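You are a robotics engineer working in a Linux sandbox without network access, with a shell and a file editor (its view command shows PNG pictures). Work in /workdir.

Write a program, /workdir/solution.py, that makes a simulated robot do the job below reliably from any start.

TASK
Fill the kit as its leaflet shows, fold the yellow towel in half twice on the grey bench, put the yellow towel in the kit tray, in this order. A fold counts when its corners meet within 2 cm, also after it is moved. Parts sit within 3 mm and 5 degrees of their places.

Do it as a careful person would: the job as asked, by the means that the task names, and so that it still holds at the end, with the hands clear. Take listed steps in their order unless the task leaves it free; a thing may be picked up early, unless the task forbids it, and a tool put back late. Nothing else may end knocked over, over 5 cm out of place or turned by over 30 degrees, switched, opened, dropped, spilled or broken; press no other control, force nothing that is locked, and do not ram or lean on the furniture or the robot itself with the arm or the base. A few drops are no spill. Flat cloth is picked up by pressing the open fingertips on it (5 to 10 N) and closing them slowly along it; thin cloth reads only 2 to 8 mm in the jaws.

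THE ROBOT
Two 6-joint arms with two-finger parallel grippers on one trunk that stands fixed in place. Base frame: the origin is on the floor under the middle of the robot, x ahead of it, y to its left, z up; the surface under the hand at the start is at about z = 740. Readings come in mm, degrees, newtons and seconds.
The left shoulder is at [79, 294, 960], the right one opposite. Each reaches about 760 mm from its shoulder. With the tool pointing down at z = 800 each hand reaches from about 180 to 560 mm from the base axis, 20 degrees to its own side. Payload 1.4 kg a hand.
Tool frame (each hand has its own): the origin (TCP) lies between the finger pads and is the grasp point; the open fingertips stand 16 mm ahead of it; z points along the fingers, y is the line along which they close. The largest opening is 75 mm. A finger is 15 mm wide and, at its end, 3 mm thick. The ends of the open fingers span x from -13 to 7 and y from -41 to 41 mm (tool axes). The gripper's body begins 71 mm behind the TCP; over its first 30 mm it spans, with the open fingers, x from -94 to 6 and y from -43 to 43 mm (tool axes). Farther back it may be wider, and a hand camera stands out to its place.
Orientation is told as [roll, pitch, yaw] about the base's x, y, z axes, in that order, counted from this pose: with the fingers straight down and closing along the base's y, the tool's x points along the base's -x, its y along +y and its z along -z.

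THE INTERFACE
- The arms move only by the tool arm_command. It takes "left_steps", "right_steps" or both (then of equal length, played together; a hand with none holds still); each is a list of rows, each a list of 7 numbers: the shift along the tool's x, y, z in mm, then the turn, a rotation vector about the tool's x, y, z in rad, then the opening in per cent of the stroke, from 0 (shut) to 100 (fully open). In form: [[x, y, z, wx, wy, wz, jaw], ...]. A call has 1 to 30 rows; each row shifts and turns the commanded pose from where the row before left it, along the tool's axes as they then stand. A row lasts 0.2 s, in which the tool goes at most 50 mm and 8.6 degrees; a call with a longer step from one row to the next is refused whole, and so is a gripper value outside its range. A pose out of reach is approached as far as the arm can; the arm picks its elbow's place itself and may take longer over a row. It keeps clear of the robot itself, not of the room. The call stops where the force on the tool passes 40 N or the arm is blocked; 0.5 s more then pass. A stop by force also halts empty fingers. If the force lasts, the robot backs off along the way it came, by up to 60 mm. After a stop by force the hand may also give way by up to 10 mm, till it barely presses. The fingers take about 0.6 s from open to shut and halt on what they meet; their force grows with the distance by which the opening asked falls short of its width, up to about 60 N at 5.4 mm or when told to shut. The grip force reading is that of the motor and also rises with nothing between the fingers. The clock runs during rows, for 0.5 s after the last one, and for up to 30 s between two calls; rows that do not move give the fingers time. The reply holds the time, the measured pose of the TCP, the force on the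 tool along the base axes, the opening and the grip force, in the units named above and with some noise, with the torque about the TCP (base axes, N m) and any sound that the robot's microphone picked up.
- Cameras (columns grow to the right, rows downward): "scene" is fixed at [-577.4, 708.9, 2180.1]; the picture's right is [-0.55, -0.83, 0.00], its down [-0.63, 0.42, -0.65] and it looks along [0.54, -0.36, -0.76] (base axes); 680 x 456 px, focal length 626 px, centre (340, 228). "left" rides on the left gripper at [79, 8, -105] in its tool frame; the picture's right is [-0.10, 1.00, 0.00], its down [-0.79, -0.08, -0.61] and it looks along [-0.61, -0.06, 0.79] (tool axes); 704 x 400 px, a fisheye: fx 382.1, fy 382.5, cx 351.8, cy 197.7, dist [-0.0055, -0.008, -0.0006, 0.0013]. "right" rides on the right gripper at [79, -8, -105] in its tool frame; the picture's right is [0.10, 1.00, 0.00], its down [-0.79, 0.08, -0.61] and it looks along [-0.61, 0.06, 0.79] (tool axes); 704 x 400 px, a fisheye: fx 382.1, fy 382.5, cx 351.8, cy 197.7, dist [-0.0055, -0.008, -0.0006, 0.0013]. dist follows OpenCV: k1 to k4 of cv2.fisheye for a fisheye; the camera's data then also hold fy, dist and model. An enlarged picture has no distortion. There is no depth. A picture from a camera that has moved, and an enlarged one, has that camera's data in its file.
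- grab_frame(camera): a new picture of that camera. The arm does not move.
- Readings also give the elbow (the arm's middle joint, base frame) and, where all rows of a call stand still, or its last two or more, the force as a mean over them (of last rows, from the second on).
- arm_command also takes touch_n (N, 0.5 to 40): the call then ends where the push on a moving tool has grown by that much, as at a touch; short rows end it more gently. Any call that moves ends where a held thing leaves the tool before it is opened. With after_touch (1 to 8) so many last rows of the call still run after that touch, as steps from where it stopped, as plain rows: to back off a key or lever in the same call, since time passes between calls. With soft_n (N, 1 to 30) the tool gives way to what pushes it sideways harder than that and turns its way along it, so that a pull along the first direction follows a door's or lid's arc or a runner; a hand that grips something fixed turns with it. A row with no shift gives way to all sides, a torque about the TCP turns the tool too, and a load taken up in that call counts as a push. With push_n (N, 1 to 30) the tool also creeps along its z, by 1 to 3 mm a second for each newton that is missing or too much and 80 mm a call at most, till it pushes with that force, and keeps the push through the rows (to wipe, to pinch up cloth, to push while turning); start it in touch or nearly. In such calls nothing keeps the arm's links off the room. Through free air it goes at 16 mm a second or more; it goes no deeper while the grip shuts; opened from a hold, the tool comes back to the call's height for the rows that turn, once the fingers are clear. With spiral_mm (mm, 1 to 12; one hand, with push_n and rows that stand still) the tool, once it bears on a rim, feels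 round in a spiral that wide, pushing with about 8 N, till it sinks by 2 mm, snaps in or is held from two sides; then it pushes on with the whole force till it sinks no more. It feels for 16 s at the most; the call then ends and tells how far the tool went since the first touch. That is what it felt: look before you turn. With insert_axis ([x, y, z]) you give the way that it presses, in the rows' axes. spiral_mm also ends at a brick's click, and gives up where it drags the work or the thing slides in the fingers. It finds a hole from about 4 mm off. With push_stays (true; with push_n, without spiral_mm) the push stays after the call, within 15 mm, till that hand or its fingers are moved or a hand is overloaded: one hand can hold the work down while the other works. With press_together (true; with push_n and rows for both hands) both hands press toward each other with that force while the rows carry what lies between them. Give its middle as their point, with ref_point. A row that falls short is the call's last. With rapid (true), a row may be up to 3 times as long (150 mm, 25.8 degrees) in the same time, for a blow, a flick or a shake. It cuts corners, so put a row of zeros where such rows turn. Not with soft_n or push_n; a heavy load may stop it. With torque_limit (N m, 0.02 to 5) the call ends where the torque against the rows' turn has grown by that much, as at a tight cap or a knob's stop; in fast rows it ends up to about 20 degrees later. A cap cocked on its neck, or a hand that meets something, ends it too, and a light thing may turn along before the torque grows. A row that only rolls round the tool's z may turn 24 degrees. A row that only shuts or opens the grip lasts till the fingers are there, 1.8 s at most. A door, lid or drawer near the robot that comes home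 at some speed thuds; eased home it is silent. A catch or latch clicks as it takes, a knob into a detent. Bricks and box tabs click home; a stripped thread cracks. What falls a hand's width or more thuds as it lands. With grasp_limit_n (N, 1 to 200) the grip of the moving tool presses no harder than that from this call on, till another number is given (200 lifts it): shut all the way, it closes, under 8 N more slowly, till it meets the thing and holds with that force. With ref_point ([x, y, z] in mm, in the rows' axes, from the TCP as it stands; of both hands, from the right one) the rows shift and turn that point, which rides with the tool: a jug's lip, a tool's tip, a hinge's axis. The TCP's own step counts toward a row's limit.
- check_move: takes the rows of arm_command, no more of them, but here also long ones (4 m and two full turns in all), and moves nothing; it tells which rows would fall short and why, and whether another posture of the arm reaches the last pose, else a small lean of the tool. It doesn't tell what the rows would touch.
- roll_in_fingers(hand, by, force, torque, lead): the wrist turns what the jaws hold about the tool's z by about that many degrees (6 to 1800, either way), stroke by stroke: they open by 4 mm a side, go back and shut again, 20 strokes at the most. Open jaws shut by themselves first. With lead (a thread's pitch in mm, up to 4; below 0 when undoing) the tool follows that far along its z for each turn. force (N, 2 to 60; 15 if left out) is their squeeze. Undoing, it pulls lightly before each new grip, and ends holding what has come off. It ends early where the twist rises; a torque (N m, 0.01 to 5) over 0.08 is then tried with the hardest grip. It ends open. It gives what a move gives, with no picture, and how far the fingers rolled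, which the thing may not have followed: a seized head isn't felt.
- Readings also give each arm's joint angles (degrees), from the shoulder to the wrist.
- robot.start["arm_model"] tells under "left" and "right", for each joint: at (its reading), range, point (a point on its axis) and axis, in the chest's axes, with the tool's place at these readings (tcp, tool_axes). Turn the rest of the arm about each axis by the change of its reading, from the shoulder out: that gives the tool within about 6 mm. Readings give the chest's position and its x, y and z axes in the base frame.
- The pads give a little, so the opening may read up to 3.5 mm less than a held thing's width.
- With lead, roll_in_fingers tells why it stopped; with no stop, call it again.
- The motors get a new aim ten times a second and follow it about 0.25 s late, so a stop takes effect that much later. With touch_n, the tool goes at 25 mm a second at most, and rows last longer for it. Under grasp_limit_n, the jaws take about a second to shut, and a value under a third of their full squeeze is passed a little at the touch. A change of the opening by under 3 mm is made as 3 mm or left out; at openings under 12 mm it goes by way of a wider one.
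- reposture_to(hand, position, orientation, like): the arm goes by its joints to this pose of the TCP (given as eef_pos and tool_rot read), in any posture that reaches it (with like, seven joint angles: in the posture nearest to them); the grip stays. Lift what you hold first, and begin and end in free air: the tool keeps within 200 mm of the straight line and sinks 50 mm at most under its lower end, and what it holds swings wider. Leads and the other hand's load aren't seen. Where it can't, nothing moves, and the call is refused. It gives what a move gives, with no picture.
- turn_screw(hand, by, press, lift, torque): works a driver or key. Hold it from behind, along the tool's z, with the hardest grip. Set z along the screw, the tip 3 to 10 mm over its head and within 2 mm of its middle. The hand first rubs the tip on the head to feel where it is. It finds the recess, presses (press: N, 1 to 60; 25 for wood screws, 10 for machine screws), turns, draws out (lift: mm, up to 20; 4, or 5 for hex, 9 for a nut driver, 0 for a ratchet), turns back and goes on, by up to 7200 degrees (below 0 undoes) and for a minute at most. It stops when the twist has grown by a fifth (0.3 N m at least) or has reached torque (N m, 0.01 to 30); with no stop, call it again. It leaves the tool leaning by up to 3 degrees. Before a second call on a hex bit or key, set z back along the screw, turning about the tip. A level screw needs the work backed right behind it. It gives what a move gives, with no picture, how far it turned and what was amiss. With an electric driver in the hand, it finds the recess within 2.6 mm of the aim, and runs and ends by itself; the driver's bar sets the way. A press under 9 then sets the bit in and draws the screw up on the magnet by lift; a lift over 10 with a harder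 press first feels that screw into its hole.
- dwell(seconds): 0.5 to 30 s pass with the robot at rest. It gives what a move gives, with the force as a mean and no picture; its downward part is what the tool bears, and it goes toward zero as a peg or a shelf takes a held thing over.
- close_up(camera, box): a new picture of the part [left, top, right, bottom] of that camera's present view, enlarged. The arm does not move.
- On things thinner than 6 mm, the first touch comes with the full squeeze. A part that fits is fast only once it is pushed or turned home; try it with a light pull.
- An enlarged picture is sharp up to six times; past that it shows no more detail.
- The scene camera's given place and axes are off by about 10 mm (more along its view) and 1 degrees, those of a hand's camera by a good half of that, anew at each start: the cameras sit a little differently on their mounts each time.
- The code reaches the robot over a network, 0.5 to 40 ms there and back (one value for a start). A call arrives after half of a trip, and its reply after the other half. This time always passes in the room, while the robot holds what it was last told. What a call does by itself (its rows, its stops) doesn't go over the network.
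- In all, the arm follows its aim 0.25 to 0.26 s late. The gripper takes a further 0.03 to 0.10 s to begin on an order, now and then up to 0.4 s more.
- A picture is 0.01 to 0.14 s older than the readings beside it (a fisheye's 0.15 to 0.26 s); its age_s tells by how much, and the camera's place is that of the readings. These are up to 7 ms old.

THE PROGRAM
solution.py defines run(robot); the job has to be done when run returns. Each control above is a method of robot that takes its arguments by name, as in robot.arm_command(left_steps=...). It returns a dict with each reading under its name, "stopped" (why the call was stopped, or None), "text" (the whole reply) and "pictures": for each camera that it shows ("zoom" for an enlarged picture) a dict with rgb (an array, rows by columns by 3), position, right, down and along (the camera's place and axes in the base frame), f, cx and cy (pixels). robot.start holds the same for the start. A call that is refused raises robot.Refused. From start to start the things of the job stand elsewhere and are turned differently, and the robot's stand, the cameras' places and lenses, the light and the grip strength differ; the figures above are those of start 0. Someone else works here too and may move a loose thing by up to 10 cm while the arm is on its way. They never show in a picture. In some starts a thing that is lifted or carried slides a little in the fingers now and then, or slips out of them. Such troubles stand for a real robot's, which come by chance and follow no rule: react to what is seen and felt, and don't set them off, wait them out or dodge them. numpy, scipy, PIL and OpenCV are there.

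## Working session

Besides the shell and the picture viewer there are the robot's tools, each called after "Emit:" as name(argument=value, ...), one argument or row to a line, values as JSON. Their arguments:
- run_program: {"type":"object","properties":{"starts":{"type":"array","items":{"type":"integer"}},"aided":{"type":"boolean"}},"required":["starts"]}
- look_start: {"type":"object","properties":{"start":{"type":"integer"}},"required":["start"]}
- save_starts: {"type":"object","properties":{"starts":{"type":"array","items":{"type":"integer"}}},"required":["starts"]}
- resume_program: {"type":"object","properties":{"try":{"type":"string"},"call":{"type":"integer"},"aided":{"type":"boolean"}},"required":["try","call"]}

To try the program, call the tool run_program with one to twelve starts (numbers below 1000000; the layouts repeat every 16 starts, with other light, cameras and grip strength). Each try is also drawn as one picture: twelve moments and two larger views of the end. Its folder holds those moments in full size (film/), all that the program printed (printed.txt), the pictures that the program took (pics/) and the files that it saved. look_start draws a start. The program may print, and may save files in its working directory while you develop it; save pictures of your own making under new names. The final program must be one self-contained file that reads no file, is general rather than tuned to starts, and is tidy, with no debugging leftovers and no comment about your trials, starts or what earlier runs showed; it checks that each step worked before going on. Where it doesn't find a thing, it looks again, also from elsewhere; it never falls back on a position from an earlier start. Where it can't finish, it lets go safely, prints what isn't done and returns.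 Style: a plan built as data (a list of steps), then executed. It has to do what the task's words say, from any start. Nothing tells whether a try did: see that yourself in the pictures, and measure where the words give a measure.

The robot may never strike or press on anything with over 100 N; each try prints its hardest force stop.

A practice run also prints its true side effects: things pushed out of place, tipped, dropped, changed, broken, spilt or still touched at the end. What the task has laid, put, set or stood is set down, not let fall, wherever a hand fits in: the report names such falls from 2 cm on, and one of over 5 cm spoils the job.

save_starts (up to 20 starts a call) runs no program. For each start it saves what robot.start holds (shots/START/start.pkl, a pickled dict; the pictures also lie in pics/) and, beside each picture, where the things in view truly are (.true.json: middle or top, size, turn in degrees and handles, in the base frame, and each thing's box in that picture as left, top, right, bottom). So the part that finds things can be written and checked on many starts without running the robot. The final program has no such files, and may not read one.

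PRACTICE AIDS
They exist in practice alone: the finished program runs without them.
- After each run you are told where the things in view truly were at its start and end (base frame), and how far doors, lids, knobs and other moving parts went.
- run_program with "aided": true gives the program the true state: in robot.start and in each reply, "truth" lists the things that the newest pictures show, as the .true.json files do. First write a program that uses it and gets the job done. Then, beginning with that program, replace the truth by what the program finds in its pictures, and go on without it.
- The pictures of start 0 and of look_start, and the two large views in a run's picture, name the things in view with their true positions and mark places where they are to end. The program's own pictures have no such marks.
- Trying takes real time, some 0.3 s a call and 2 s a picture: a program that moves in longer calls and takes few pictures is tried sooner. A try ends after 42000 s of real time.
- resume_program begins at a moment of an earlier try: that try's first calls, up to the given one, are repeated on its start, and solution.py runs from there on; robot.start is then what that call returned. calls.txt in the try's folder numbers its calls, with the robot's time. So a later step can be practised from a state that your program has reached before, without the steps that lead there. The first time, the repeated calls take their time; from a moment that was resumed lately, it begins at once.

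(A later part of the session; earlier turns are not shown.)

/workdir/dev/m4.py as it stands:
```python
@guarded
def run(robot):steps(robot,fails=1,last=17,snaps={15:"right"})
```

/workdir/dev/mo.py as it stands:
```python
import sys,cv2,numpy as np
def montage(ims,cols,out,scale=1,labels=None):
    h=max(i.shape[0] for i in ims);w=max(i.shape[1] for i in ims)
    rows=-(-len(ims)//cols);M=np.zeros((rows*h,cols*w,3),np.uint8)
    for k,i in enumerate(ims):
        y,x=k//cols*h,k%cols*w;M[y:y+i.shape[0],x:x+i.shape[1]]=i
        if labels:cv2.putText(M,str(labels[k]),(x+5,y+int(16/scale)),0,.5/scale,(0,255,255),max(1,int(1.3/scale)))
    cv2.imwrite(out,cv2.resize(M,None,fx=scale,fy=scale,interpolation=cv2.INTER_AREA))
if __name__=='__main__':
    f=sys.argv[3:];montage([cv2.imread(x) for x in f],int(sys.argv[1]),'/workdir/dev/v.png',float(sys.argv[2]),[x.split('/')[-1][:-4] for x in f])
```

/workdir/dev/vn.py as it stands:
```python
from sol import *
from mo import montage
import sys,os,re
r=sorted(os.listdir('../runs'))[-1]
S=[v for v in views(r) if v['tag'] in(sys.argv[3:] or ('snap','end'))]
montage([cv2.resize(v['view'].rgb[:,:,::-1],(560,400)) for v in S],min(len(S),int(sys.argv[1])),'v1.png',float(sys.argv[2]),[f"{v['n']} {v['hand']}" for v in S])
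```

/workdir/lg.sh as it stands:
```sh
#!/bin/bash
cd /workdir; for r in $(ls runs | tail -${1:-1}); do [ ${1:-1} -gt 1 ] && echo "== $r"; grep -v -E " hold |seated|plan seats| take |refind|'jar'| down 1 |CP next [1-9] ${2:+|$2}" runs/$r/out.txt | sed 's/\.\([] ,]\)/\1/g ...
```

Emit:
resume_program(
  try="085_start7",
  call=526,
  aided=true,
)

```text
start 7: the program ran to its end; ended at 1332 s after 41 calls; force stops 0; side effects: none; picture: runs/088_start7/film.png
truly, at the start (base frame, mm): red plum stamp middle [451.0, -370.0, 760.0], turned 154.0 degrees; blue wave stamp middle [568.0, -199.0, 760.0], turned -55.0 degrees; green pine stamp middle [654.0, -255.0, 760.0], turned 27.0 degrees; purple iris stamp middle [410.0, -156.0, 760.0], turned -72.0 degrees; red ink jar middle [733.0, -232.0, 760.0], turned -146.0 degrees; blue ink jar middle [547.0, -281.0, 760.0], turned 126.0 degrees; green ink jar middle [435.0, -262.0, 760.0], turned 105.0 degrees; yellow towel middle [435.0, 380.0, 759.0], its own corners [[459.0, 392.0, 741.0], [424.0, 289.0, 741.0], [448.0, 324.0, 782.0], [360.0, 477.0, 741.0]], 24% lying open; grey bench top [635.0, 180.0, 740.0], turned 90.0 degrees; kit tray top [549.0, -5.0, 745.0], turned 90.0 degrees; kit tray middle [495.0, -5.0, 753.0], turned -90.0 degrees
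truly, at the end (base frame, mm): red plum stamp middle [363.0, -226.0, 765.0], turned -90.0 degrees; blue wave stamp middle [362.0, -278.0, 765.0], turned -90.0 degrees; green pine stamp middle [362.0, -330.0, 765.0], turned -90.0 degrees; purple iris stamp middle [361.0, -383.0, 765.0], turned -90.0 degrees; red ink jar middle [414.0, -241.0, 765.0], turned -147.0 degrees; blue ink jar middle [413.0, -304.0, 765.0], turned 170.0 degrees; green ink jar middle [412.0, -369.0, 765.0], turned 29.0 degrees; yellow towel middle [567.0, -321.0, 751.0], its own corners [[506.0, -412.0, 759.0], [506.0, -405.0, 746.0], [528.0, -412.0, 763.0], [522.0, -414.0, 769.0]], 26% lying open; grey bench top [635.0, 180.0, 740.0], turned 90.0 degrees; kit tray top [552.0, -305.0, 745.0], turned 90.0 degrees; kit tray middle [498.0, -305.0, 753.0], turned -90.0 degrees
```

```bash
cd /workdir; ./lg.sh 1; cd dev; python3 vn.py 5 0.5 end
```

```text
526: crease 29.74 ['left', -70, 0, 'right', -70, 0]
532: pinned 4.2, 3 63.8, 199 [[-15, -3, 3]]
532: shut 4.2, 3 63.8, 199 [22,164,1] [[9,-7,4],[3,-8,7],[-6,-11,18]] SPREAD 22
534: raised 3.8, 41 63.8, 199 [27,164,1] [[7,-7,6],[0,-8,7],[-6,-11,18]] SPREAD 22
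537: before 3.8, 41 55.9, 29 [27,164,1] [[7,-7,6],[0,-8,7],[-6,-11,18]] SPREAD 22
539: under 3.8, 41 55.6, 22 [27,164,1] [[7,-7,4],[0,-8,5],[-6,-10,18]] SPREAD 21
541: taken 4.0, 41 4.2, 30 [28,164,1] [[6,-7,4],[0,-8,6],[-6,-10,18]] SPREAD 21
545: alone 29.8, 204 4.2, 30 [28,164,1] [[6,-7,4],[0,-8,7],[-6,-10,18]] SPREAD 21
548: hung 29.8, 204 4.0, 182 [49,-450,9] [[8,-4,2],[-16,9,7],[0,-27,10]] SPREAD 40
550: 185, 135 29.8, 204 4.0, 132 [66,-462,-31] [[-23,-15,5],[-30,15,26],[-15,31,38]] SPREAD 57
552: 120, 125 29.8, 204 4.0, 122 [53,-470,-15] [[-24,-3,9],[-11,16,12],[-4,41,16]] SPREAD 49
554: 68, 105 29.8, 204 4.0, 101 [44,-448,-2] [[5,26,3],[-13,14,10],[-23,-4,15]] SPREAD 43
556: 30, 75 29.8, 204 4.0, 74 [11,-400,6] [[-3,-8,21],[21,-10,23],[15,-12,27]] SPREAD 33
558: 0, 22 29.8, 204 4.0, 23 [11,-399,6] [[0,-8,14],[22,-8,17],[16,-10,22]] SPREAD 29
560: in 29.8, 204 24.1, 20 [11,-400,6] [[0,-7,14],[22,-7,17],[16,-9,23]] SPREAD 29
562: out 29.8, 204 24.1, 80 [11,-400,6] [[0,-7,13],[22,-7,17],[16,-9,23]] SPREAD 29
564: CP next 16 stow_towel t 1325.3 166
566: shape 0.27 [76 -315] 15 [173 164] 7 [174 163 169 159] ['93/8', '93/3', '89/5', '100/4'] [11,-400,6] [[0,-7,13],[22,-7,17],[16,-9,23]] SPREAD 29
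566: FAIL check the towel in the tray the towel is not inside the bay
567: CP next 10 check_tray t 1331.5 171
567: real time 171
```

```bash
cd /workdir && wc -l src/*.py && cat go.sh lg.sh mk.sh && cat src/j_plan.py
```

```text
   495 src/a_base.py
   158 src/b_tray.py
   209 src/c_cell.py
   279 src/d_parts.py
    81 src/e_leaflet.py
   298 src/f_kit.py
   162 src/g_towel.py
   256 src/h_cloth.py
   189 src/i_fold.py
    82 src/j_plan.py
  2209 total
#!/bin/bash
cd /workdir; printf '@guarded\ndef run(robot):steps(robot,%s)\n' "$1" > dev/m4.py; ./mk.sh dev/m4.py
#!/bin/bash
cd /workdir; for r in $(ls runs | tail -${1:-1}); do [ ${1:-1} -gt 1 ] && echo "== $r"; grep -v -E " hold |seated|plan seats| take |refind|'jar'| down 1 |CP next [1-9] ${2:+|$2}" runs/$r/out.txt | sed 's/\.\([] ,]\)/\1/g; s/ ,/,/g' | cut -c1-${3:-190}; done
#!/bin/bash
cd /workdir; cat src/[a-y]_*.py dev/dbg.py "$@" > solution.py; python3 -m py_compile solution.py; cat src/[a-y]_*.py > dev/sol.py; cat >> dev/sol.py <<'F'

import pickle
np.set_printoptions(precision=1,suppress=True,linewidth=200)
VIEWS=[{}]
def log(*a):print(*a)
def views(run):
    L=pickle.load(open(f'/workdir/runs/{run}/views.pkl','rb'))
    for l in L:
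        v=View.__new__(View);v.__dict__.update(l['view']);v.clear=v.clear.astype(np.float32);l['view']=v
    return L
def TT(truth):
    t=truth['kit tray'];return inverse(pose([*t['centre'][:2],740],yawed(t['yaw']+90)))
def _mk(c,d):o=c.__new__(c);o.__dict__.update(d);return o
def _work(d):
    w=_mk(Workplace,d);w.left,w.right=w.arms=[_mk(Arm,{**a,'lens':_mk(View,a['lens'])}) for a in d['arms']];w.orders=[_mk(Part,o) for o in d['orders']]
    w.parts={w.orders[i]:_mk(Part,p) for i,p in d['parts'].items()};w.filled={w.orders[i] for i in d['filled']};w.towel=d['towel'] and _mk(Shape,d['towel']);return w
def cp(run,n):return _work(pickle.load(open(f'/workdir/runs/{run}/cp{n}.pkl','rb'))['w'])
def say(*a):pass
F


# ---------------------------------------------------------------- the plan

def let_go(work):
    """Lower whatever the hands hold, release it and rise clear."""
    for arm in work.arms:
        arm.forget_command()
    laden = [arm for arm in work.arms if arm.jaw < 5 and has_cloth(arm)]
    if laden:
        lowered = {arm: [at_height(arm.tool, min(arm.tool[2, 3], GRIP_HEIGHT - PAD_AHEAD))] for arm in laden}
        work.move(lowered, step=10, touch_n=12)
        work.set_jaws({arm: arm.width + JAW_SPARE for arm in laden})
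    low = [arm for arm in work.arms if arm.tool[2, 3] < 80]
    if low:
        work.move({arm: [drawn_back(arm.tool), at_height(work.outward(arm, drawn_back(arm.tool), 60 * (len(low) - 1)), 110)]
                   for arm in low}, step=12)


def clear_hands(work):
    for arm in work.arms:
        work.park(arm)


@dataclass(frozen=True)
class Step:
    """One step of the plan. When it fails, the work is taken up again `back` steps before it."""

    task: str
    action: Callable
    arguments: tuple = ()
    back: int = 0
    tries: int = 2


JOB = [
    Step("find the kit tray", find_tray),
    Step("calibrate the left arm", calibrate_arm, ("left",)),
    Step("calibrate the right arm", calibrate_arm, ("right",)),
    Step("find the leaflet", find_leaflet),
    Step("read the leaflet", read_leaflet, back=1),
    Step("find the kit's parts", find_parts),
    Step("put the ink jars in their pockets", fill_pockets, ("jar",), back=1, tries=3),
    Step("put the stamps in their pockets", fill_pockets, ("stamp",), back=2, tries=3),
    Step("check the kit", check_kit, back=3, tries=3),
    Step("slide the tray aside", make_room),
    Step("spread the towel", spread_towel, tries=8),
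    Step("fold the towel once", fold_once, back=1, tries=5),
    Step("check the first fold", check_fold, ((1, 2),), back=2, tries=6),
    Step("fold the towel again", fold_again, back=1, tries=5),
    Step("check the second fold", check_fold, ((2, 2),), back=4, tries=6),
    Step("put the towel in the tray", stow_towel, back=1, tries=6),
    Step("check the towel in the tray", check_tray, back=6, tries=4),
]
TIDYING = [
    Step("slide the tray back", fetch_tray),
    Step("take the hands clear", clear_hands),
]


def execute(work, plan):
    """Work through the plan; returns the steps that are left undone."""
    position, failures = 0, Counter()
    while position < len(plan):
        step = plan[position]
        try:
            step.action(work, *step.arguments)
            position += 1
        except (Failure, work.robot.Refused) as trouble:
            print(f"Trouble in the step '{step.task}': {trouble}.")
            let_go(work)
            failures[step] += 1
            if failures[step] == step.tries:
                break
            position -= step.back
    return plan[position:]


def run(robot):
    work = Workplace(robot)
    undone = execute(work, JOB) + execute(work, TIDYING)
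    print("Not done: " + "; ".join(step.task for step in undone) if undone else "The job is done.")
```

```bash
cd /workdir && cat src/i_fold.py
```

```text
# ---------------------------------------------------------------- folding the towel

def folding_place(work, aside=0.0):
    """The middle of the stretch of bench that both hands reach best.

    With `aside` = 1, it lies as far left as suits the left hand at its far side and the right at its near side.
    """
    x, y = (work.left.shoulder + work.right.shoulder)[:2] / 2
    middle = max(BENCH[0, 0] + 40, x + 205) + TOWEL_SIDE / 2
    return np.array([middle, max(y + aside * 0.42 * (middle - x), 50)])


def slide_tray(work, goal):
    """Take the tray by its side wall and slide it to this pose."""
    arm, wall = work.right, np.array([-15, TRAY_WALL / 2 - TRAY_HALF[1], 11])
    work.park(work.left)
    for _ in range(4):
        refind_tray(work, arm)
        distance, angle = gap(work.tray, goal)
        if distance < 12 and angle < 5:
            return
        leans = np.arange(-20, 45, 4)
        grips = tip_pose(wall, hand_axes(0, leans))
        room = np.min([hand_room(work, arm, tray @ grips, 30) for tray in (work.tray, goal)], 0)
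        grip = grips[np.argmax(np.minimum(room, 1) - 0.01 * abs(leans))]
        arm.jaw = 30
        work.swing(arm, shifted(work.tray @ grip, 35 * UP))
        work.move({arm: [work.tray @ grip]}, step=10)
        work.set_jaws({arm: 0}, grasp_limit_n=40)
        if arm.width > TRAY_WALL / 3:
            work.move({arm: [goal @ grip]}, step=12, rest=1)
            work.settle({arm: goal @ grip}, 4)
            work.bear_down([arm], 0)
            work.tray = levelled(arm.tool @ inverse(grip))
        work.set_jaws({arm: 30})
        work.move({arm: [shifted(arm.tool, 50 * UP)]}, step=15)
    raise Failure("the tray would not slide")


def make_room(work):
    """Slide the tray to the right, out of the way of the towel."""
    y = np.clip(folding_place(work)[1] - 400, BENCH[0, 1] + TRAY_HALF[1] + 25, 0)
    slide_tray(work, pose([0, y, 0]))


def trail_out(work):
    """Lift the towel by one corner, or failing that anywhere, and trail it out across the bench."""
    shape = work.towel
    corners = sorted(shape.corners(), key=lambda corner: corner.doubt + work.random.uniform())
    spots = [(corner.tip + 16 * toward(corner.inward), corner.inward) for corner in corners]
    spots += [(0.7 * point + 0.3 * shape.points.mean(0), 90) for point in shape.points[::30]]
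    tools = next(filter(None, (plan_pinch(work, [place], [axis], [(axis - 90, axis + 90)], 40) for place, axis in spots)), None)
    if tools is None:
        raise Failure("the towel cannot be reached")
    log('trail', [(a.hand, t[:2, 3]) for a, t in tools.items()])
    hover(work, tools, 50)
    pinch(work, tools)
    hanger = Hanger(work, tools, 90)
    hanger.go([at_height(hanger.frame, 180)])
    hanger.lay(pose(raised(folding_place(work) + [-40, -110]), yawed(90)), 1.3 * TOWEL_SIDE)


def hang_out(work, tools):
    """Lift the towel by two spots of its rim, stretch it and lay it down toward the robot."""
    middle = folding_place(work, 0.4)
    hover(work, tools, 50)
    pinch(work, tools)
    hanger = Hanger(work, tools, 0)
    hanger.go([at_height(hanger.frame, 120), pose(raised(middle + [40, 0], TOWEL_SIDE + 30))])
    if hanger.loaded:
        hanger.tighten()
    end = pose(raised(middle + [15 - TOWEL_SIDE / 2, 0]))
    hanger.lay(end, TOWEL_SIDE - 25, work.leaflet_room(end[:3, 3]) / np.cos(np.radians(LEAFLET_LEAN)) - 15)


def edge_grips(work):
    """Pinches at the two corners of the outline that most likely span one of the towel's edges, or None."""
    shape, pairs = work.towel, []
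    if shape.area < 0.36 * TOWEL_SIDE ** 2 and length(np.ptp(shape.points, axis=0)) < 400:
        return None
    for first, second in itertools.permutations(shape.corners(), 2):
        span, along = length(second.tip - first.tip), unit(second.tip - first.tip)
        bulge = -((shape.points - first.tip) @ left_of(along)).min()
        doubt = (min(first.doubt, 3) + min(second.doubt, 3) + abs(span - TOWEL_SIDE + 8) / 22 + bulge / 30
                 - 0.3 * along[1] + work.random.uniform(0, 0.4))
        if span > 0.7 * TOWEL_SIDE and doubt < 8:
            places = np.array([first.tip + 24 * along, second.tip - 24 * along]) + 14 * left_of(along)
            pairs.append((doubt, places, heading(along) + 90))
    for doubt, places, axis in sorted(pairs, key=lambda pair: pair[0]):
        tools = plan_pinch(work, places, [axis, axis], [axis - 90, axis + 90], 30)
        log('pair', doubt, places.ravel(), tools is not None)
        if tools:
            return tools
    return None


def is_flat(shape):
    _, size, stray = shape.rectangle()
    return size.min() > 0.93 * TOWEL_SIDE and stray < 16 and all(corner.doubt < 1.5 for corner in shape.quadrangle())


def spread_towel(work):
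    """Lift the towel and lay it out again till it lies flat, within reach of both hands."""
    for _ in range(8):
        see_towel(work)
        if is_flat(work.towel):
            work.towel_size = work.towel.rectangle()[1][::-1]
            return
        tools = edge_grips(work)
        if tools:
            hang_out(work, tools)
        else:
            trail_out(work)
        mark(work)
    raise Failure("the towel does not lie flat yet")


def fold(work, hanger, end, size, depth):
    """Hang the towel up, trail its free end onto the y axis of the frame `end`, and lay the held end on it."""
    hang, half = size[0] - depth, size[1] / 2
    hanger.go([blend(hanger.frame, end @ pose([-70, 0, hang + 28]), share) for share in (0.33, 0.67, 1)], rest=5)
    say(work, 'hung')
    stations = (-62, hang + 11), (60, hang - 27), (100, hang - 52), (160, hang - 132), (depth + 64, 98)
    hanger.go([end @ pose([x, 0, z]) for x, z in stations], 20, 2)
    say(work, stations[-1])
    top = apply(hanger.frame, list(itertools.product((-22, 40), np.linspace(-half - 18, half + 18, 9), (-30, 28))))
    end = lying_end(work, end, size[1], top)
    hanger.put_down(end, depth)
    hanger.smooth(end)
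    log('rel', apply(inverse(end), C()).round().astype(int).tolist() if len(C()) else '')
    work.expect_towel(end, [-30, -half - 30], [200, half + 30])


def fold_once(work):
    """Fold the towel's near edge onto its far edge."""
    size = work.towel.rectangle()[1]
    end = pose(raised(folding_place(work) + [10, 0]), yawed(SLANT - 90)) @ pose([-size[0] / 4, 0, 0])
    fold(work, take_near_edge(work, 1, 30, (90, 90), 0), end, size, 20)


def fold_again(work):
    """Fold the doubled towel's near end onto its far end."""
    size = work.towel.rectangle()[1]
    end = pose([work.right.shoulder[0] + 435, folding_place(work)[1] + 20, 0], yawed(180 + SLANT))
    fold(work, take_near_edge(work, 2, 46, (-90, 90), 180), end, size, 48)


def check_fold(work, parts):
    """See that the towel's outline is what is left of it when its sides are cut into so many parts."""
    see_towel(work, 2.0 * max(parts))
    _, size, stray = work.towel.rectangle()
    excess = size - work.towel_size / parts
    if excess.min() < -14 or excess.max() > 14 or stray > 12:
        raise Failure("the towel's corners do not meet")


def stow_towel(work):
    """Take the folded towel by its crease and draw it over the tray's right wall into the bay."""
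    size, hanger = work.towel.rectangle()[1], take_crease(work)
    end = work.tray @ pose(BAY_MIDDLE + [0, size[0] / 2 - 28, 0], yawed(-90))
    hung = [at_height(frame, 190) @ twist([0, 0, 0, 0, -50, 0]) for frame in (hanger.frame @ pose([-70, 0, 0]), end @ pose([190, 0, 0]))]
    hanger.go([hanger.frame @ twist([-30, 0, 90, 0, -25, 0])] + [blend(*hung, share) for share in np.linspace(0, 1, 5)], 15, 3)
    say(work, 'hung')
    for x, z, tilt in (185, 135, 50), (120, 125, 55), (68, 105, 65), (30, 75, 75), (0, 22, 95):
        hanger.go([end @ twist([x, 0, z, 0, -tilt, 0])], 15)
        say(work, (x, z))
    work_jaws(work, hanger.hands, [14, 24, 24], -end[:3, 0])
    say(work, 'in')
    hanger.go([end @ twist([-24, 0, 42, 0, -85, 0]), end @ twist([-30, 0, 80, 0, -75, 0])], 8)
    say(work, 'out')
    work.expect_towel(work.tray, [-70, -130], [170, 130])


def check_tray(work):
    """See that the towel lies inside the tray's bay, still folded."""
    see_towel(work, TRAY_FLOOR + 5, convex=True)
    _, size, stray = work.towel.rectangle()
    if abs(apply(inverse(work.tray), raised(work.towel.points)) - BAY_MIDDLE).max() > TRAY_HALF[1]:
        raise Failure("the towel is not inside the bay")
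    if abs(size - work.towel_size / 2).max() > 18 or stray > 18:
        raise Failure("the towel has come unfolded")


def fetch_tray(work):
    """Slide the tray back to where it was found."""
    if gap(work.tray, np.eye(4))[0] > 12:
        slide_tray(work, np.eye(4))
```

```bash
cd /workdir && cat src/h_cloth.py
```

```text
# ---------------------------------------------------------------- handling cloth

# For so many layers of cloth: the force with which the fingertips press on them, and the opening that holds them.
PINCHES = {1: (10, 0.5), 2: (12, 2.5)}
INSET = 28.0
# Turns of a hand about the axes of a hanger, those that disturb the cloth least coming first.
NUDGE_COST = np.array([1, 0.3, 1.3])
NUDGES = np.array(sorted(itertools.product(range(-72, 73, 8), repeat=3), key=lambda angles: length(NUDGE_COST * angles)))
IMPOSSIBLE = 1000


def tip_pose(place, axes):
    """The hand's pose with the lowest edge of its fingertips at this place."""
    drop = np.minimum(axes[..., 2, 0] * 7, axes[..., 2, 0] * -13)
    return pose(place - FINGERTIP * axes[..., 2] - drop[..., None] * UP, axes)


def hand_room(work, arm, tools, opening=20.0):
    """How freely the hand can take each pose; negative where it cannot."""
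    room = np.minimum(arm.slack(tools) - 2, arm.body_room(tools) - 8)
    shape = hand_points(arm, opening)
    points, margin = apply_each(tools[room > 0], shape), np.where(shape[:, 2] > -20, -10, 8)
    rooms = [points[..., 2] - margin, work.leaflet_room(points) - 10, work.tray_room(points) - margin / 2,
             parts_room(work, points, None) - 4]
    room[room > 0] = np.minimum(room[room > 0], np.min(rooms, (0, 2), initial=10))
    return room


def cheapest(choices):
    """Given each hand's poses with their costs: the best set in which the arms keep apart, and its cost."""
    picks = {arm: np.argsort(costs)[:90] for arm, (_, costs) in choices.items()}
    tools, costs = ([choices[arm][column][pick] for arm, pick in picks.items()] for column in (0, 1))
    total = costs[0]
    if len(choices) == 2:
        total = np.add.outer(*costs) + crowding(arms_apart(*zip(choices, tools)) / 2)
    best = np.unravel_index(np.argmin(total), total.shape)
    return {arm: poses[k] for arm, poses, k in zip(choices, tools, best)}, total[best]


def crowding(room):
    """The cost of having so little room."""
    return 5 * np.maximum(5 - room, 0) + IMPOSSIBLE * (room <= 0)


def eased(work, tools, bar=np.eye(4)):
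    """The poses nearest to these that the hands can take with their fingertips in the same places."""
    for count, enough in ((1, 15), (300, IMPOSSIBLE), (len(NUDGES), np.inf)):
        turns = bar[:3, :3] @ turn(np.radians(NUDGES[:count])) @ bar[:3, :3].T
        choices = {}
        for arm, tool in tools.items():
            poses = pose(apply(tool, FINGERTIP * UP), turns @ tool[:3, :3]) @ pose(-FINGERTIP * UP)
            choices[arm] = poses, length(NUDGES[:count] * NUDGE_COST) + crowding(hand_room(work, arm, poses))
        best, cost = cheapest(choices)
        if cost < enough:
            break
    return best


def pinches(work, arm, place, axes, yaws, tilt=0.0):
    """Poses with their costs for a pinch along one of the headings `axes`, the middle one for choice.

    The hand faces roughly one of the `yaws`; `tilt` lowers the finger at the back.
    """
    axis, yaw, lean = (values.ravel() for values in np.meshgrid(axes, yaws, np.arange(-30, 55, 3)))
    tilts = turn(np.radians(tilt) * raised(toward(axis - 90)))
    tools = tip_pose(place, tilts @ hand_axes(axis + 90 * np.sign(wrapped(yaw - axis)), lean))
    room = np.minimum(hand_room(work, arm, tools, 55), arm.slack(shifted(tools, 40 * UP)))
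    return tools, abs(lean) + 1.7 * abs(axis - np.mean(axes)) + 12 * abs(arm.angles_for(tools)[:, 5]) + crowding(room)


def plan_pinch(work, places, axes, yaws, play=0, tilt=0.0):
    """The best hands and poses for pinches at one or two places on the bench, or None."""
    places, slews = raised(places), np.arange(-play, play + 1, 10)
    places[:, 2] = TRAY_FLOOR * (work.tray_room(places + UP) < 0)
    teams = [arms for arms in itertools.permutations(work.arms, len(places))
             if (places[0] - places[-1]) @ (arms[0].shoulder - arms[-1].shoulder) >= 0]
    plans = [cheapest({arm: pinches(work, arm, place, axis + slews, yaw, tilt)
                       for arm, place, axis, yaw in zip(arms, places, axes, yaws)}) for arms in teams]
    tools, cost = min(plans, key=lambda plan: plan[1])
    return tools if cost < IMPOSSIBLE else None


def has_cloth(arm):
    return arm.width > arm.jaw + 0.5


def hover(work, tools, opening):
    """Bring the open hands over these poses, each from its own side."""
    for arm in work.arms:
        if arm not in tools:
            work.park(arm)
    above = eased(work, {arm: work.outward(arm, shifted(tools[arm], 85 * UP), 120 * (len(tools) - 1)) for arm in tools})
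    for arm in sorted(above, key=work.is_parked):
        arm.jaw = opening
        work.reach(arm, above[arm], 120)
    work.move({arm: [shifted(tool, 55 * UP)] for arm, tool in tools.items()}, step=20, rest=1)


def pinch(work, tools, layers=1, pinned=np.zeros(3)):
    """Press the hovering fingertips on the cloth and gather it."""
    opening = max(arm.jaw for arm in tools)
    work.move({arm: [shifted(tool, 12 * UP)] for arm, tool in tools.items()}, step=20, rest=1)
    work.move({arm: [shifted(tool, UP)] for arm, tool in tools.items()}, step=6)
    force, shut = PINCHES[layers]
    work.bear_down(tools, force)
    work_jaws(work, tools, [*np.arange(shut, opening - 3, 4)[::-1], shut], pinned)
    say(work, 'pinned', {a: apply(a.tool, 16 * UP) - apply(t, 16 * UP) - (opening - a.width) / 2 * pinned for a, t in tools.items()})
    say(work, 'shut')
    if not all(map(has_cloth, tools)):
        raise Failure("the fingers did not catch the cloth")


def work_jaws(work, arms, openings, pinned):
    """Take the jaws through these openings; the finger on the side `pinned` stays in its place."""
    paths = {}
    for arm in arms:
        way = unit(arm.aim[:3, 1] * [1, 1, bool(pinned[2])])
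        paths[arm] = [shifted(arm.aim, (arm.jaw - opening) / 2 * np.sign(way @ pinned) * way) for opening in openings]
    work.follow(paths, openings, grasp_limit_n=200)


def take_near_edge(work, layers, depth, yaws, trailing):
    """Gather `depth` of the towel at its near corners, and lift it.

    The hands' `yaws` and the hanger's `trailing` side are counted from the way into the cloth.
    """
    frame, size, _ = work.towel.rectangle()
    edge, inward, opening = frame @ pose([-size[0] / 2, 0, 0]), frame[:2, 0], depth + 14
    places = apply(edge, [[depth - opening / 2, side * (size[1] / 2 - INSET), 0] for side in (1, -1)])
    tools = plan_pinch(work, places, [heading(inward)] * 2, heading(inward) + np.array(yaws), tilt=1.5)
    if tools is None:
        raise Failure("the towel's near corners cannot be reached")
    log('edge', [(a.hand, round(heading(-t[:3, 0])), round(-t[2, 0] * 57)) for a, t in tools.items()])
    hover(work, tools, opening)
    correction = lying_end(work, edge, size[1]) @ inverse(edge)
    tools = {arm: correction @ tool for arm, tool in tools.items()}
    pinch(work, tools, layers, raised(inward))
    hanger = Hanger(work, tools, heading(inward) + trailing)
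    hanger.go([shifted(hanger.frame, raised(60 * inward, 150)), shifted(hanger.frame, raised(110 * inward, 290))])
    return hanger


def take_crease(work):
    """Raise the folded towel's crease with the left hand, so that the right can take all layers by their faces."""
    (left, right), (frame, size, _) = work.arms, work.towel.rectangle()
    crease, axis, inward = frame @ pose([-size[0] / 2, 0, 0]), heading(frame[:3, 0]), frame[:3, 0]
    tools, cost = cheapest({left: pinches(work, left, apply(crease, [42, 50, 45]), axis, (axis - 90, axis + 90), 2),
                            right: pinches(work, right, apply(crease, [42, -2, 31]), axis, axis - 90, 50)})
    log('crease', cost, [(a.hand, round(heading(-t[:3, 0])), round(-t[2, 0] * 57)) for a, t in tools.items()])
    if cost >= IMPOSSIBLE:
        raise Failure("the folded towel cannot be reached")
    bite = {left: shifted(tools[left], -22 * inward - 45 * UP)}
    hover(work, bite, 64)
    pinch(work, bite, 1, inward)
    work.move({left: [tools[left]]}, step=8)
    say(work, 'raised')
    right.jaw = 56
    work.reach(right, shifted(tools[right], 50 * UP - 70 * inward), 80)
    work.move({right: [shifted(tools[right], 3 * UP - 45 * inward)]}, step=10, rest=1)
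    say(work, 'before')
    work.move({right: [shifted(tools[right], 2 * UP)]}, step=8, rest=1)
    say(work, 'under')
    work.set_jaws({right: PINCHES[2][1]})
    say(work, 'taken')
    work.set_jaws({left: 30})
    work.move({left: [shifted(left.tool, 60 * UP), work.outward(left, shifted(left.tool, 90 * UP), 100)]}, step=15)
    work.park(left)
    say(work, 'alone')
    if right.width < 3.6:
        raise Failure("the fingers did not catch all layers")
    return Hanger(work, [right], axis + 180)


class Hanger:
    """The hands that hold the cloth, moved as one rigid bar.

    The bar's frame lies midway between the fingertips, with y along the bar; the cloth trails along x.
    """

    def __init__(self, work, arms, trailing):
        tips = [apply(arm.tool, FINGERTIP * UP) for arm in arms]
        if len(tips) == 2:
            trailing += wrapped(heading(tips[0] - tips[1]) + 90 - trailing, 180)
        self.work = work
        self.frame = pose(raised(np.mean(tips, 0)), yawed(trailing))
        self.hands = {arm: inverse(at_height(self.frame, tip[2])) @ arm.tool for arm, tip in zip(arms, tips)}
        self.sides = {arm: np.sign(round(apply(hand, FINGERTIP * UP)[1])) for arm, hand in self.hands.items()}

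    @property
    def place(self):
        return self.frame[:2, 3]

    @property
    def loaded(self):
        return all(map(has_cloth, self.hands))

    def go(self, frames, step=25.0, rest=0):
        """Carry the bar through these frames."""
        stations = [eased(self.work, {arm: frame @ hand for arm, hand in self.hands.items()}, frame) for frame in frames]
        self.work.move({arm: [tools[arm] for tools in stations] for arm in self.hands}, step, rest)
        self.frame = frames[-1]

    def widen(self, distance):
        self.hands = {arm: shifted(hand, [0, self.sides[arm] * distance / 2, 0]) for arm, hand in self.hands.items()}

    def tighten(self):
        """Draw the hands apart till the cloth holds them back; returns how far apart they are then."""
        for _ in range(10):
            self.widen(24)
            self.go([self.frame], 6, 1)
            asked, span = (length(np.subtract(*(apply(tool, FINGERTIP * UP) for tool in tools)))
                           for tools in (self.hands.values(), [arm.tool for arm in self.hands]))
            if asked - span > 11 or not self.loaded:
                break
        log('taut', asked, span)
        self.widen(span - asked - 3)
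        return span

    def lay(self, end, hang, run_up=np.inf):
        """Lay the cloth, which hangs that far down, on what is under the frame `end`, and let go there."""
        stations = [(min(1.07 * hang + 25, run_up), hang + 25, 0), (min(1.07 * hang, run_up - 15), 0.97 * hang, 0),
                    (0.8 * hang, 0.8 * hang, 0), (0.47 * hang, 0.47 * hang + 5, 10), (20, 28, 30), (0, 10, 35)]
        frames = [end @ twist([x, 0, z, 0, -tilt, 0]) for x, z, tilt in stations]
        self.go(frames[:1], rest=3)
        say(self.work, 'hung')
        self.go(frames[1:], rest=1)
        self.work.set_jaws({arm: 22 for arm in self.hands})
        self.go([end @ twist([-22, 0, 55, 0, -30, 0])], 15)
        self.widen(90)
        self.go([end @ twist([-10, 0, 110, 0, -10, 0])])
        say(self.work, 'laid')
        self.work.expect_towel(end, [-35, -180], [hang + 45, 180])

    def put_down(self, end, depth):
        """Let go so that the gathered cloth unfolds onto the y axis of the frame `end`."""
        self.go([end @ twist([depth + 8, 0, 36, 0, -20, 0]), end @ twist([depth, 0, 21, 0, -27, 0])], 10, 1)
        say(self.work, 'down')
        work_jaws(self.work, self.hands, [10, 22, 36, 50, 50], end[:3, 0])
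        say(self.work, 'open')
        self.go([end @ twist([depth - 25, 0, 70, 0, -25, 0])], 15)

    def smooth(self, end):
        """With one finger pin the cloth, and with the other stroke it out to the y axis of the frame `end`."""
        self.work.set_jaws({arm: 0 for arm in self.hands})
        self.go([end @ twist([64, 0, z, 0, 6, 0]) for z in (60, 16)], 15)
        self.go([end @ twist([64, 0, 4, 0, 6, 0])], 6)
        self.work.bear_down(self.hands, 4)
        say(self.work, 'on')
        work_jaws(self.work, self.hands, [*np.arange(8, 65, 8), 64], end[:3, 0])
        say(self.work, 'stroked')
        self.go([end @ pose([32, 0, 60])], 15)
        self.widen(90)
        self.go([end @ pose([32, 0, 120])])
        say(self.work, 'left')
```

```bash
cd /workdir && cat src/g_towel.py dev/dbg.py
```

```text
# ---------------------------------------------------------------- seeing the towel

TOWEL_SIDE = 320.0
CELL = 2.0
# The doubled towel is laid at this heading, so that neither fold needs one hand right behind the other.
SLANT = 35.0


@dataclass
class Corner:
    """A corner of an outline: its tip, where its two sides would meet, their angle and the heading that halves it."""

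    tip: np.ndarray
    apex: np.ndarray
    angle: float
    inward: float

    @property
    def bluntness(self):
        return float((self.tip - self.apex) @ toward(self.inward))

    @property
    def doubt(self):
        """How unlike one of the towel's own corners it is."""
        return abs(self.angle - 88) / (15 if self.angle > 88 else 30) + max(self.bluntness - 6, 0) / 5


class Shape:
    """The towel's outline on the bench: points a cell apart, running anticlockwise."""

    def __init__(self, mask, origin, convex):
        contours = cv2.findContours(np.uint8(mask), cv2.RETR_EXTERNAL, cv2.CHAIN_APPROX_NONE)[0]
        contour = max(contours, key=cv2.contourArea)
        contour = cv2.convexHull(contour, clockwise=True) if convex else contour
        points = origin + CELL * contour[:, 0, ::-1]
        run = np.cumsum(length(points - np.roll(points, 1, 0)))
        points = [np.interp(np.arange(0, run[-1], CELL), run, axis, period=run[-1]) for axis in points.T]
        self.points = ndimage.gaussian_filter1d(points, 1.2, mode="wrap").T
        self.area = cv2.contourArea(contour) * CELL ** 2

    def corners(self):
        def chord(first, last):
            return unit(np.roll(self.points, -last, 0) - np.roll(self.points, -first, 0))

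        bend = wrapped(heading(chord(0, 14)) - heading(chord(-14, 0)))
        corners = []
        for k in np.flatnonzero((bend > 28) & (bend == ndimage.maximum_filter1d(bend, 31, mode="wrap"))):
            near, before, after = np.roll(self.points, 12 - k, 0)[:25], chord(-28, -12)[k], chord(12, 28)[k]
            angle = 180 - wrapped(heading(after) - heading(before))
            inward = heading(after) + angle / 2
            apex = near[0] + before * np.linalg.lstsq(np.c_[before, after], near[-1] - near[0], rcond=0.1)[0][0]
            corners.append(Corner(near[np.argmin(near @ toward(inward))], apex, angle, inward))
        return corners

    def quadrangle(self):
        """The corners next to those of the outline's rectangle: near right, far right, far left and near left."""
        frame, size, _ = self.rectangle()
        places = apply(frame, raised(size / 2 * [[-1, -1], [1, -1], [1, 1], [-1, 1]]))[:, :2]
        corners = self.corners() or [Corner(place, place, 180, 0) for place in places]
        return [min(corners, key=lambda corner: length(corner.tip - place)) for place in places]

    def rectangle(self):
        """The rectangle along the outline's sides: its frame, its size and how far the outline strays from it."""
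        middle, size, yaw = cv2.minAreaRect(np.float32(self.points))

        def strays(values):
            x, y, _ = apply(inverse(pose(raised(values[:2]), yawed(values[2]))), raised(self.points)).T
            return outside(abs(x) - values[3] / 2, abs(y) - values[4] / 2)

        usual = SLANT / 2 + wrapped(yaw - SLANT / 2, 90)
        size = size[::-1] if round((yaw - usual) / 90) % 2 else size
        best = least_squares(strays, [*middle, usual, *size], loss="cauchy", f_scale=2.0).x
        return pose(raised(best[:2]), yawed(best[2])), best[3:], abs(strays(best)).max()


def local_mean(values, mask, spread):
    weights = cv2.GaussianBlur(np.float32(mask), (0, 0), spread / CELL)
    return cv2.GaussianBlur(np.float32(values * mask), (0, 0), spread / CELL) / (weights + 1e-9)


def towel_cells(work, view, cells):
    """Which cells of the bench this picture shows, and which of them the towel covers."""
    for order, frame in known_frames(work, None).items():
        view.hide(body_points(order.kind, frame, 3), 2)
    pixels = view.project(cells)
    colours = sample(balanced(work, view), pixels)
    seen = (sample(view.clear, pixels) > 0.99) & (unit(view.eye - cells)[..., 2] > 0.55)
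    seen &= work.leaflet_room(cells) > 4
    view.hide(tray_box(work.tray), 3)
    on_bench = seen & (sample(view.clear, pixels) > 0.99)
    saturation = length(chroma(colours)) * seen
    dyed = on_bench & (saturation > 0.55 * np.median(np.r_[saturation[on_bench & (saturation > 0.33)], 0.6]))
    dyed = cv2.morphologyEx(np.uint8(dyed), cv2.MORPH_OPEN, np.ones((3, 3))) > 0
    away = ndimage.distance_transform_edt(~dyed) * CELL
    red, green, blue = np.moveaxis(colours, -1, 0)
    cloth, bench = local_mean(red, dyed, 16), local_mean(red, on_bench & (away > 12), 20)
    white = on_bench & (away < 22) & (red > np.maximum((cloth + bench) / 2, 1.1 * bench))
    # The tray's wood is yellowish too, but pale where it is lit.
    yellowness = np.maximum(green - blue, red - green) * seen
    in_tray = ~on_bench & (yellowness > 0.62 * np.median(np.r_[yellowness[yellowness > 0.5], [0.8] * 500]))
    return seen, dyed | white | in_tray


def see_towel(work, level=2.0, convex=False):
    """Look at the towel from above, first where it is expected, till all its outline is seen."""
    cells = raised(grid(*BENCH + [[4], [-4]], CELL), level)
    unknown = (work.leaflet_room(cells) > 12) & (parts_room(work, cells, None) > 40)
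    covered, bare, mask = np.zeros((3, *cells.shape[:2]), bool)
    wanted = work.towel_area
    for _ in range(10):
        wanted = wanted[work.random.permutation(len(wanted))[:80]]
        arm = min(work.arms, key=lambda arm: length(wanted.mean(0) + [0, 200, 0] - arm.shoulder))
        work.park(work.other(arm))
        if not work.face(arm, wanted, border=14, within=650, steepness=0.72).any() and mask.any():
            break
        work.tag = 'towel'
        seen, cloth = towel_cells(work, work.look(arm), cells)
        covered, bare, unknown = covered | cloth, bare | seen & ~cloth, unknown & ~seen
        mask = ndimage.binary_fill_holes(ndimage.binary_closing(covered & ~bare, iterations=2))
        labels, _ = ndimage.label(ndimage.binary_opening(mask, iterations=2))
        sizes = np.bincount(labels.ravel(), minlength=2)[1:] * CELL ** 2
        mask = (labels == np.argmax(sizes) + 1) & (sizes.max() > 2500)
        away = ndimage.distance_transform_edt(~mask) * CELL * mask.any()
        if (unknown & ~mask & (away < 7)).sum() < 10:
            break
        wanted = cells[unknown & (away < 70)]
    if not mask.any():
        raise Failure("the towel is nowhere to be seen")
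    work.towel = Shape(mask, cells[0, 0, :2], convex)
    work.towel_area = cells[(away > 10) & (away < 20)]
    VIEWS[-1].update(shape=work.towel.points)
    show(work)


def lying_end(work, guess, width, *lifted):
    """The frame of the strip's end, with x along the strip, as both hands see it past the points `lifted`."""
    cells = apply(guess, raised(grid([-80, -width / 2 - 50], [60, width / 2 + 50], CELL), 2))
    points, covered = [], []
    for arm in work.arms:
        work.tag = 'snap'
        view = work.look(arm)
        for hull in lifted:
            view.hide(hull, 4)
        seen, cloth = towel_cells(work, view, cells)
        points.append(cells[seen])
        covered.append(cloth[seen])
    points, covered = np.concatenate(points), np.concatenate(covered)

    def frame(values):
        return guess @ pose(raised(values[:2]), yawed(values[2]))

    def misfits(values, blur):
        x, y, _ = apply(inverse(frame(values)), points).T
        return np.r_[0.5 - 0.5 * np.tanh(outside(-x, abs(y) - width / 2) / blur) - covered, 0.01 * values]

    values = np.zeros(3)
    for blur in (12, 3):
        values = least_squares(misfits, values, args=(blur,)).x
    log('lying end', values, len(points), covered.mean(), np.mean(abs(misfits(values, 1)) > 0.5), apply(frame(values), [0, -width / 2, 0]))
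    return frame(values)

import pickle, time
np.set_printoptions(precision=1,suppress=True,linewidth=200)
_T0=time.time()
def log(*a):
    import re
    t=' '.join(map(str,a));t=re.sub(r'np\.\w+|array|, dtype=\w+|[()]','',t);t=re.sub(r'(\.\d\d)\d+',r'\1',t);t=re.sub(r' +',' ',t).replace('[ ','[').replace(' ]',']')
    with open('out.txt','a') as f:print(f'{getattr(Rig,"n",0)}:',t,file=f)
_call=Rig.call;Rig.n=0;SETTLE=[];Rig.truth={};VIEWS=[]
def _dcall(self,control,**k):
    r=_call(self,control,**k);Rig.n+=1;self.last=r
    for t in r.get('truth') or []:
        if 'centre' in t:Rig.truth[t['name']]=t
    if r.get('stopped') and 'touch' not in str(r['stopped']):log('STOP',r['stopped'])
    if 'out of reach' in r.get('text',''):log('REACH',[l[:11]+l[56:190] for l in r['text'].split('\n') if 'out of reach' in l])
    return r
Rig.call=_dcall
_look=Rig.look
def _dlook(self,arm,at=None):
    v=_look(self,arm,at);d=dict(v.__dict__);d['clear']=(v.clear>0);VIEWS.append(dict(view=d,n=Rig.n,hand=arm.hand,tool=arm.tool,width=arm.width,truth=dict(Rig.truth),T0=getattr(Rig,'T0',None),tag=getattr(self,'tag','')));return v
Rig.look=_dlook
def save_state(w,f='state.pkl'):
    pickle.dump(dict(arms=[(a.rough_stand,a.errors) for a in w.arms],truth=Rig.truth,extra={k:v for k,v in w.__dict__.items() if k in('tray','leaflet','bench')}),open(f,'wb'))
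def save_views():pickle.dump(VIEWS,open('views.pkl','wb'))
def load_state(w,S):
    for a,(r,e) in zip(w.arms,S['arms']):a.rough_stand=r;a.set_errors(e);a.calibrated=True
    w.__dict__.update(S['extra']);Rig.truth.update(S['truth'])
def TT():
    t=Rig.truth['kit tray'];return inverse(pose([*t['centre'][:2],740],yawed(t['yaw']+90)))
import traceback
def guarded(f):
    def run(robot):
        try:f(robot)
        except Failure as e:log('FAILURE',e)
        except Exception:open('out.txt','a').write(traceback.format_exc()[-900:])
        finally:save_views();log('real time',round(time.time()-_T0))
    return run

import os,hashlib
def startup(robot):
    w=Workplace(robot);key=hashlib.md5(robot.start['pictures']['scene']['rgb'][::40,::40].tobytes()[:0]+repr((robot.start['pictures']['scene']['position'],robot.start['left_eef_pos'])).encode()).hexdigest()[:8];f=f'/workdir/dev/cal/{key}.pkl'
    if os.path.exists(f):
        load_state(w,pickle.load(open(f,'rb')));w.set_jaws({a:0 for a in w.arms});w.park(w.left)
    else:
        find_tray(w)
        for h in HANDS:calibrate_arm(w,h)
        save_state(w,f)
    return w
def C():return apply(Rig.T0,Rig.truth['yellow towel']['own_corners']).round().astype(int) if 'yellow towel' in Rig.truth else np.zeros(0)
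def CC():
    c=C()
    if not len(c):return ''
    if np.ptp(c[:,:2],axis=0).max()<60:
        c=c[np.argsort(c[:,2],kind='stable')];return f'{c[0].tolist()} {(c[1:]-c[0]).tolist()} SPREAD {length(c[:,None]-c).max():.0f}'.replace(', ',',')
    return str(c.tolist()).replace(', ',',')
SNAP={}
def snap(w,a,r=50):
    w.tag='end';w.look(a,apply(a.tool,np.array(list(itertools.product((-r*.8,r*.8),(-r,r),(16,))))+[15,0,0]))
def say(w,t,extra=None):
    log(t,*[(a.width,round(apply(a.tool,[0,0,16])[2])) for a in w.arms],CC() if extra is None else [e.round() for e in extra.values()])
    if extra is None and Rig.k in SNAP:snap(w,getattr(w,SNAP[Rig.k]))
def show(w):
    s=w.towel;f,size,stray=s.rectangle();q=s.quadrangle();p=np.array([c.apex for c in q])
    log('shape',round(s.area/320**2,2),f[:2,3].round(),round(heading(f[:3,0])),size.round(),round(stray),*([length(p-np.roll(p,-1,0)).round(),[f'{c.angle:.0f}/{c.bluntness:.0f}' for c in q]] if stray<30 else []),CC())
def mark(w):checkpoint(w,Rig.k,'mark')
def _key(r):return '/workdir/dev/cp/%.1f_%.0f_%.0f.pkl'%(r['clock'],*[np.round(sum(r[h+'_eef_pos'])/5) for h in HANDS])
def checkpoint(w,k,name):
    r=w.call('dwell',seconds=.5);rb=w.robot;w.robot=None
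    import io,sys
    S=dict(w=_plain(w),n=Rig.n,k=k,truth=Rig.truth,T0=getattr(Rig,'T0',None),pos=r['left_eef_pos']+r['right_eef_pos']);pickle.dump(S,open(_key(r),'wb'));pickle.dump(S,open(f'cp{Rig.n}.pkl','wb'));w.robot=rb;log('CP next',k,name,'t',r['clock'],round(time.time()-_T0))
def _plain(w):
    d=dict(w.__dict__);d.pop('last',0);d.pop('left');d.pop('right');d['arms']=[{**a.__dict__,'lens':a.lens.__dict__} for a in w.arms]
    d['orders']=[o.__dict__ for o in w.orders];d['parts']={w.orders.index(o):p.__dict__ for o,p in w.parts.items()};d['filled']=[w.orders.index(o) for o in w.filled];d['towel']=w.towel and w.towel.__dict__;return d
def _mk(c,d):o=c.__new__(c);o.__dict__.update(d);return o
def _work(d):
    w=_mk(Workplace,d);w.left,w.right=w.arms=[_mk(Arm,{**a,'lens':_mk(View,a['lens'])}) for a in d['arms']];w.orders=[_mk(Part,o) for o in d['orders']]
    w.parts={w.orders[i]:_mk(Part,p) for i,p in d['parts'].items()};w.filled={w.orders[i] for i in d['filled']};w.towel=d['towel'] and _mk(Shape,d['towel']);return w
def restore(robot):
    import glob
    r=robot.start
    if r['clock']==0:
        Rig.truth.update({t['name']:t for t in r.get('truth') or [] if 'centre' in t})
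        w=startup(robot)
        if Rig.truth:Rig.T0=TT()
        return w,0
    L=[pickle.load(open(f,'rb')) for f in glob.glob('/workdir/dev/cp/*.pkl') if abs(float(f.split('/')[-1].split('_')[0])-r['clock'])<.35]
    S=min(L,key=lambda S:length(np.subtract(S['pos'],r['left_eef_pos']+r['right_eef_pos'])));w=_work(S['w']);w.robot=robot;Rig.n=S['n'];Rig.truth.update(S['truth']);Rig.T0=S['T0'];return w,S['k']
def steps(robot,first=None,last=99,fails=99,snaps={}):
    SNAP.update(snaps)
    w,k=restore(robot);k=max(k,3) if first is None else first;L=JOB+TIDYING;F=Counter()
    w.__dict__.setdefault('towel_area',raised(grid([-170,170],[150,550],30)).reshape(-1,3));w.__dict__.setdefault('towel_size',np.array([320,335]))
    while k<min(len(L),last):
        s=L[k];Rig.k=k
        try:s.action(w,*s.arguments);k+=1
        except (Failure,robot.Refused) as e:
            log('FAIL',s.task,e);let_go(w);F[s]+=1;k-=s.back
            if F[s]==s.tries or sum(F.values())>=fails:last=0
        checkpoint(w,k,s.action.__name__)
    return w
```

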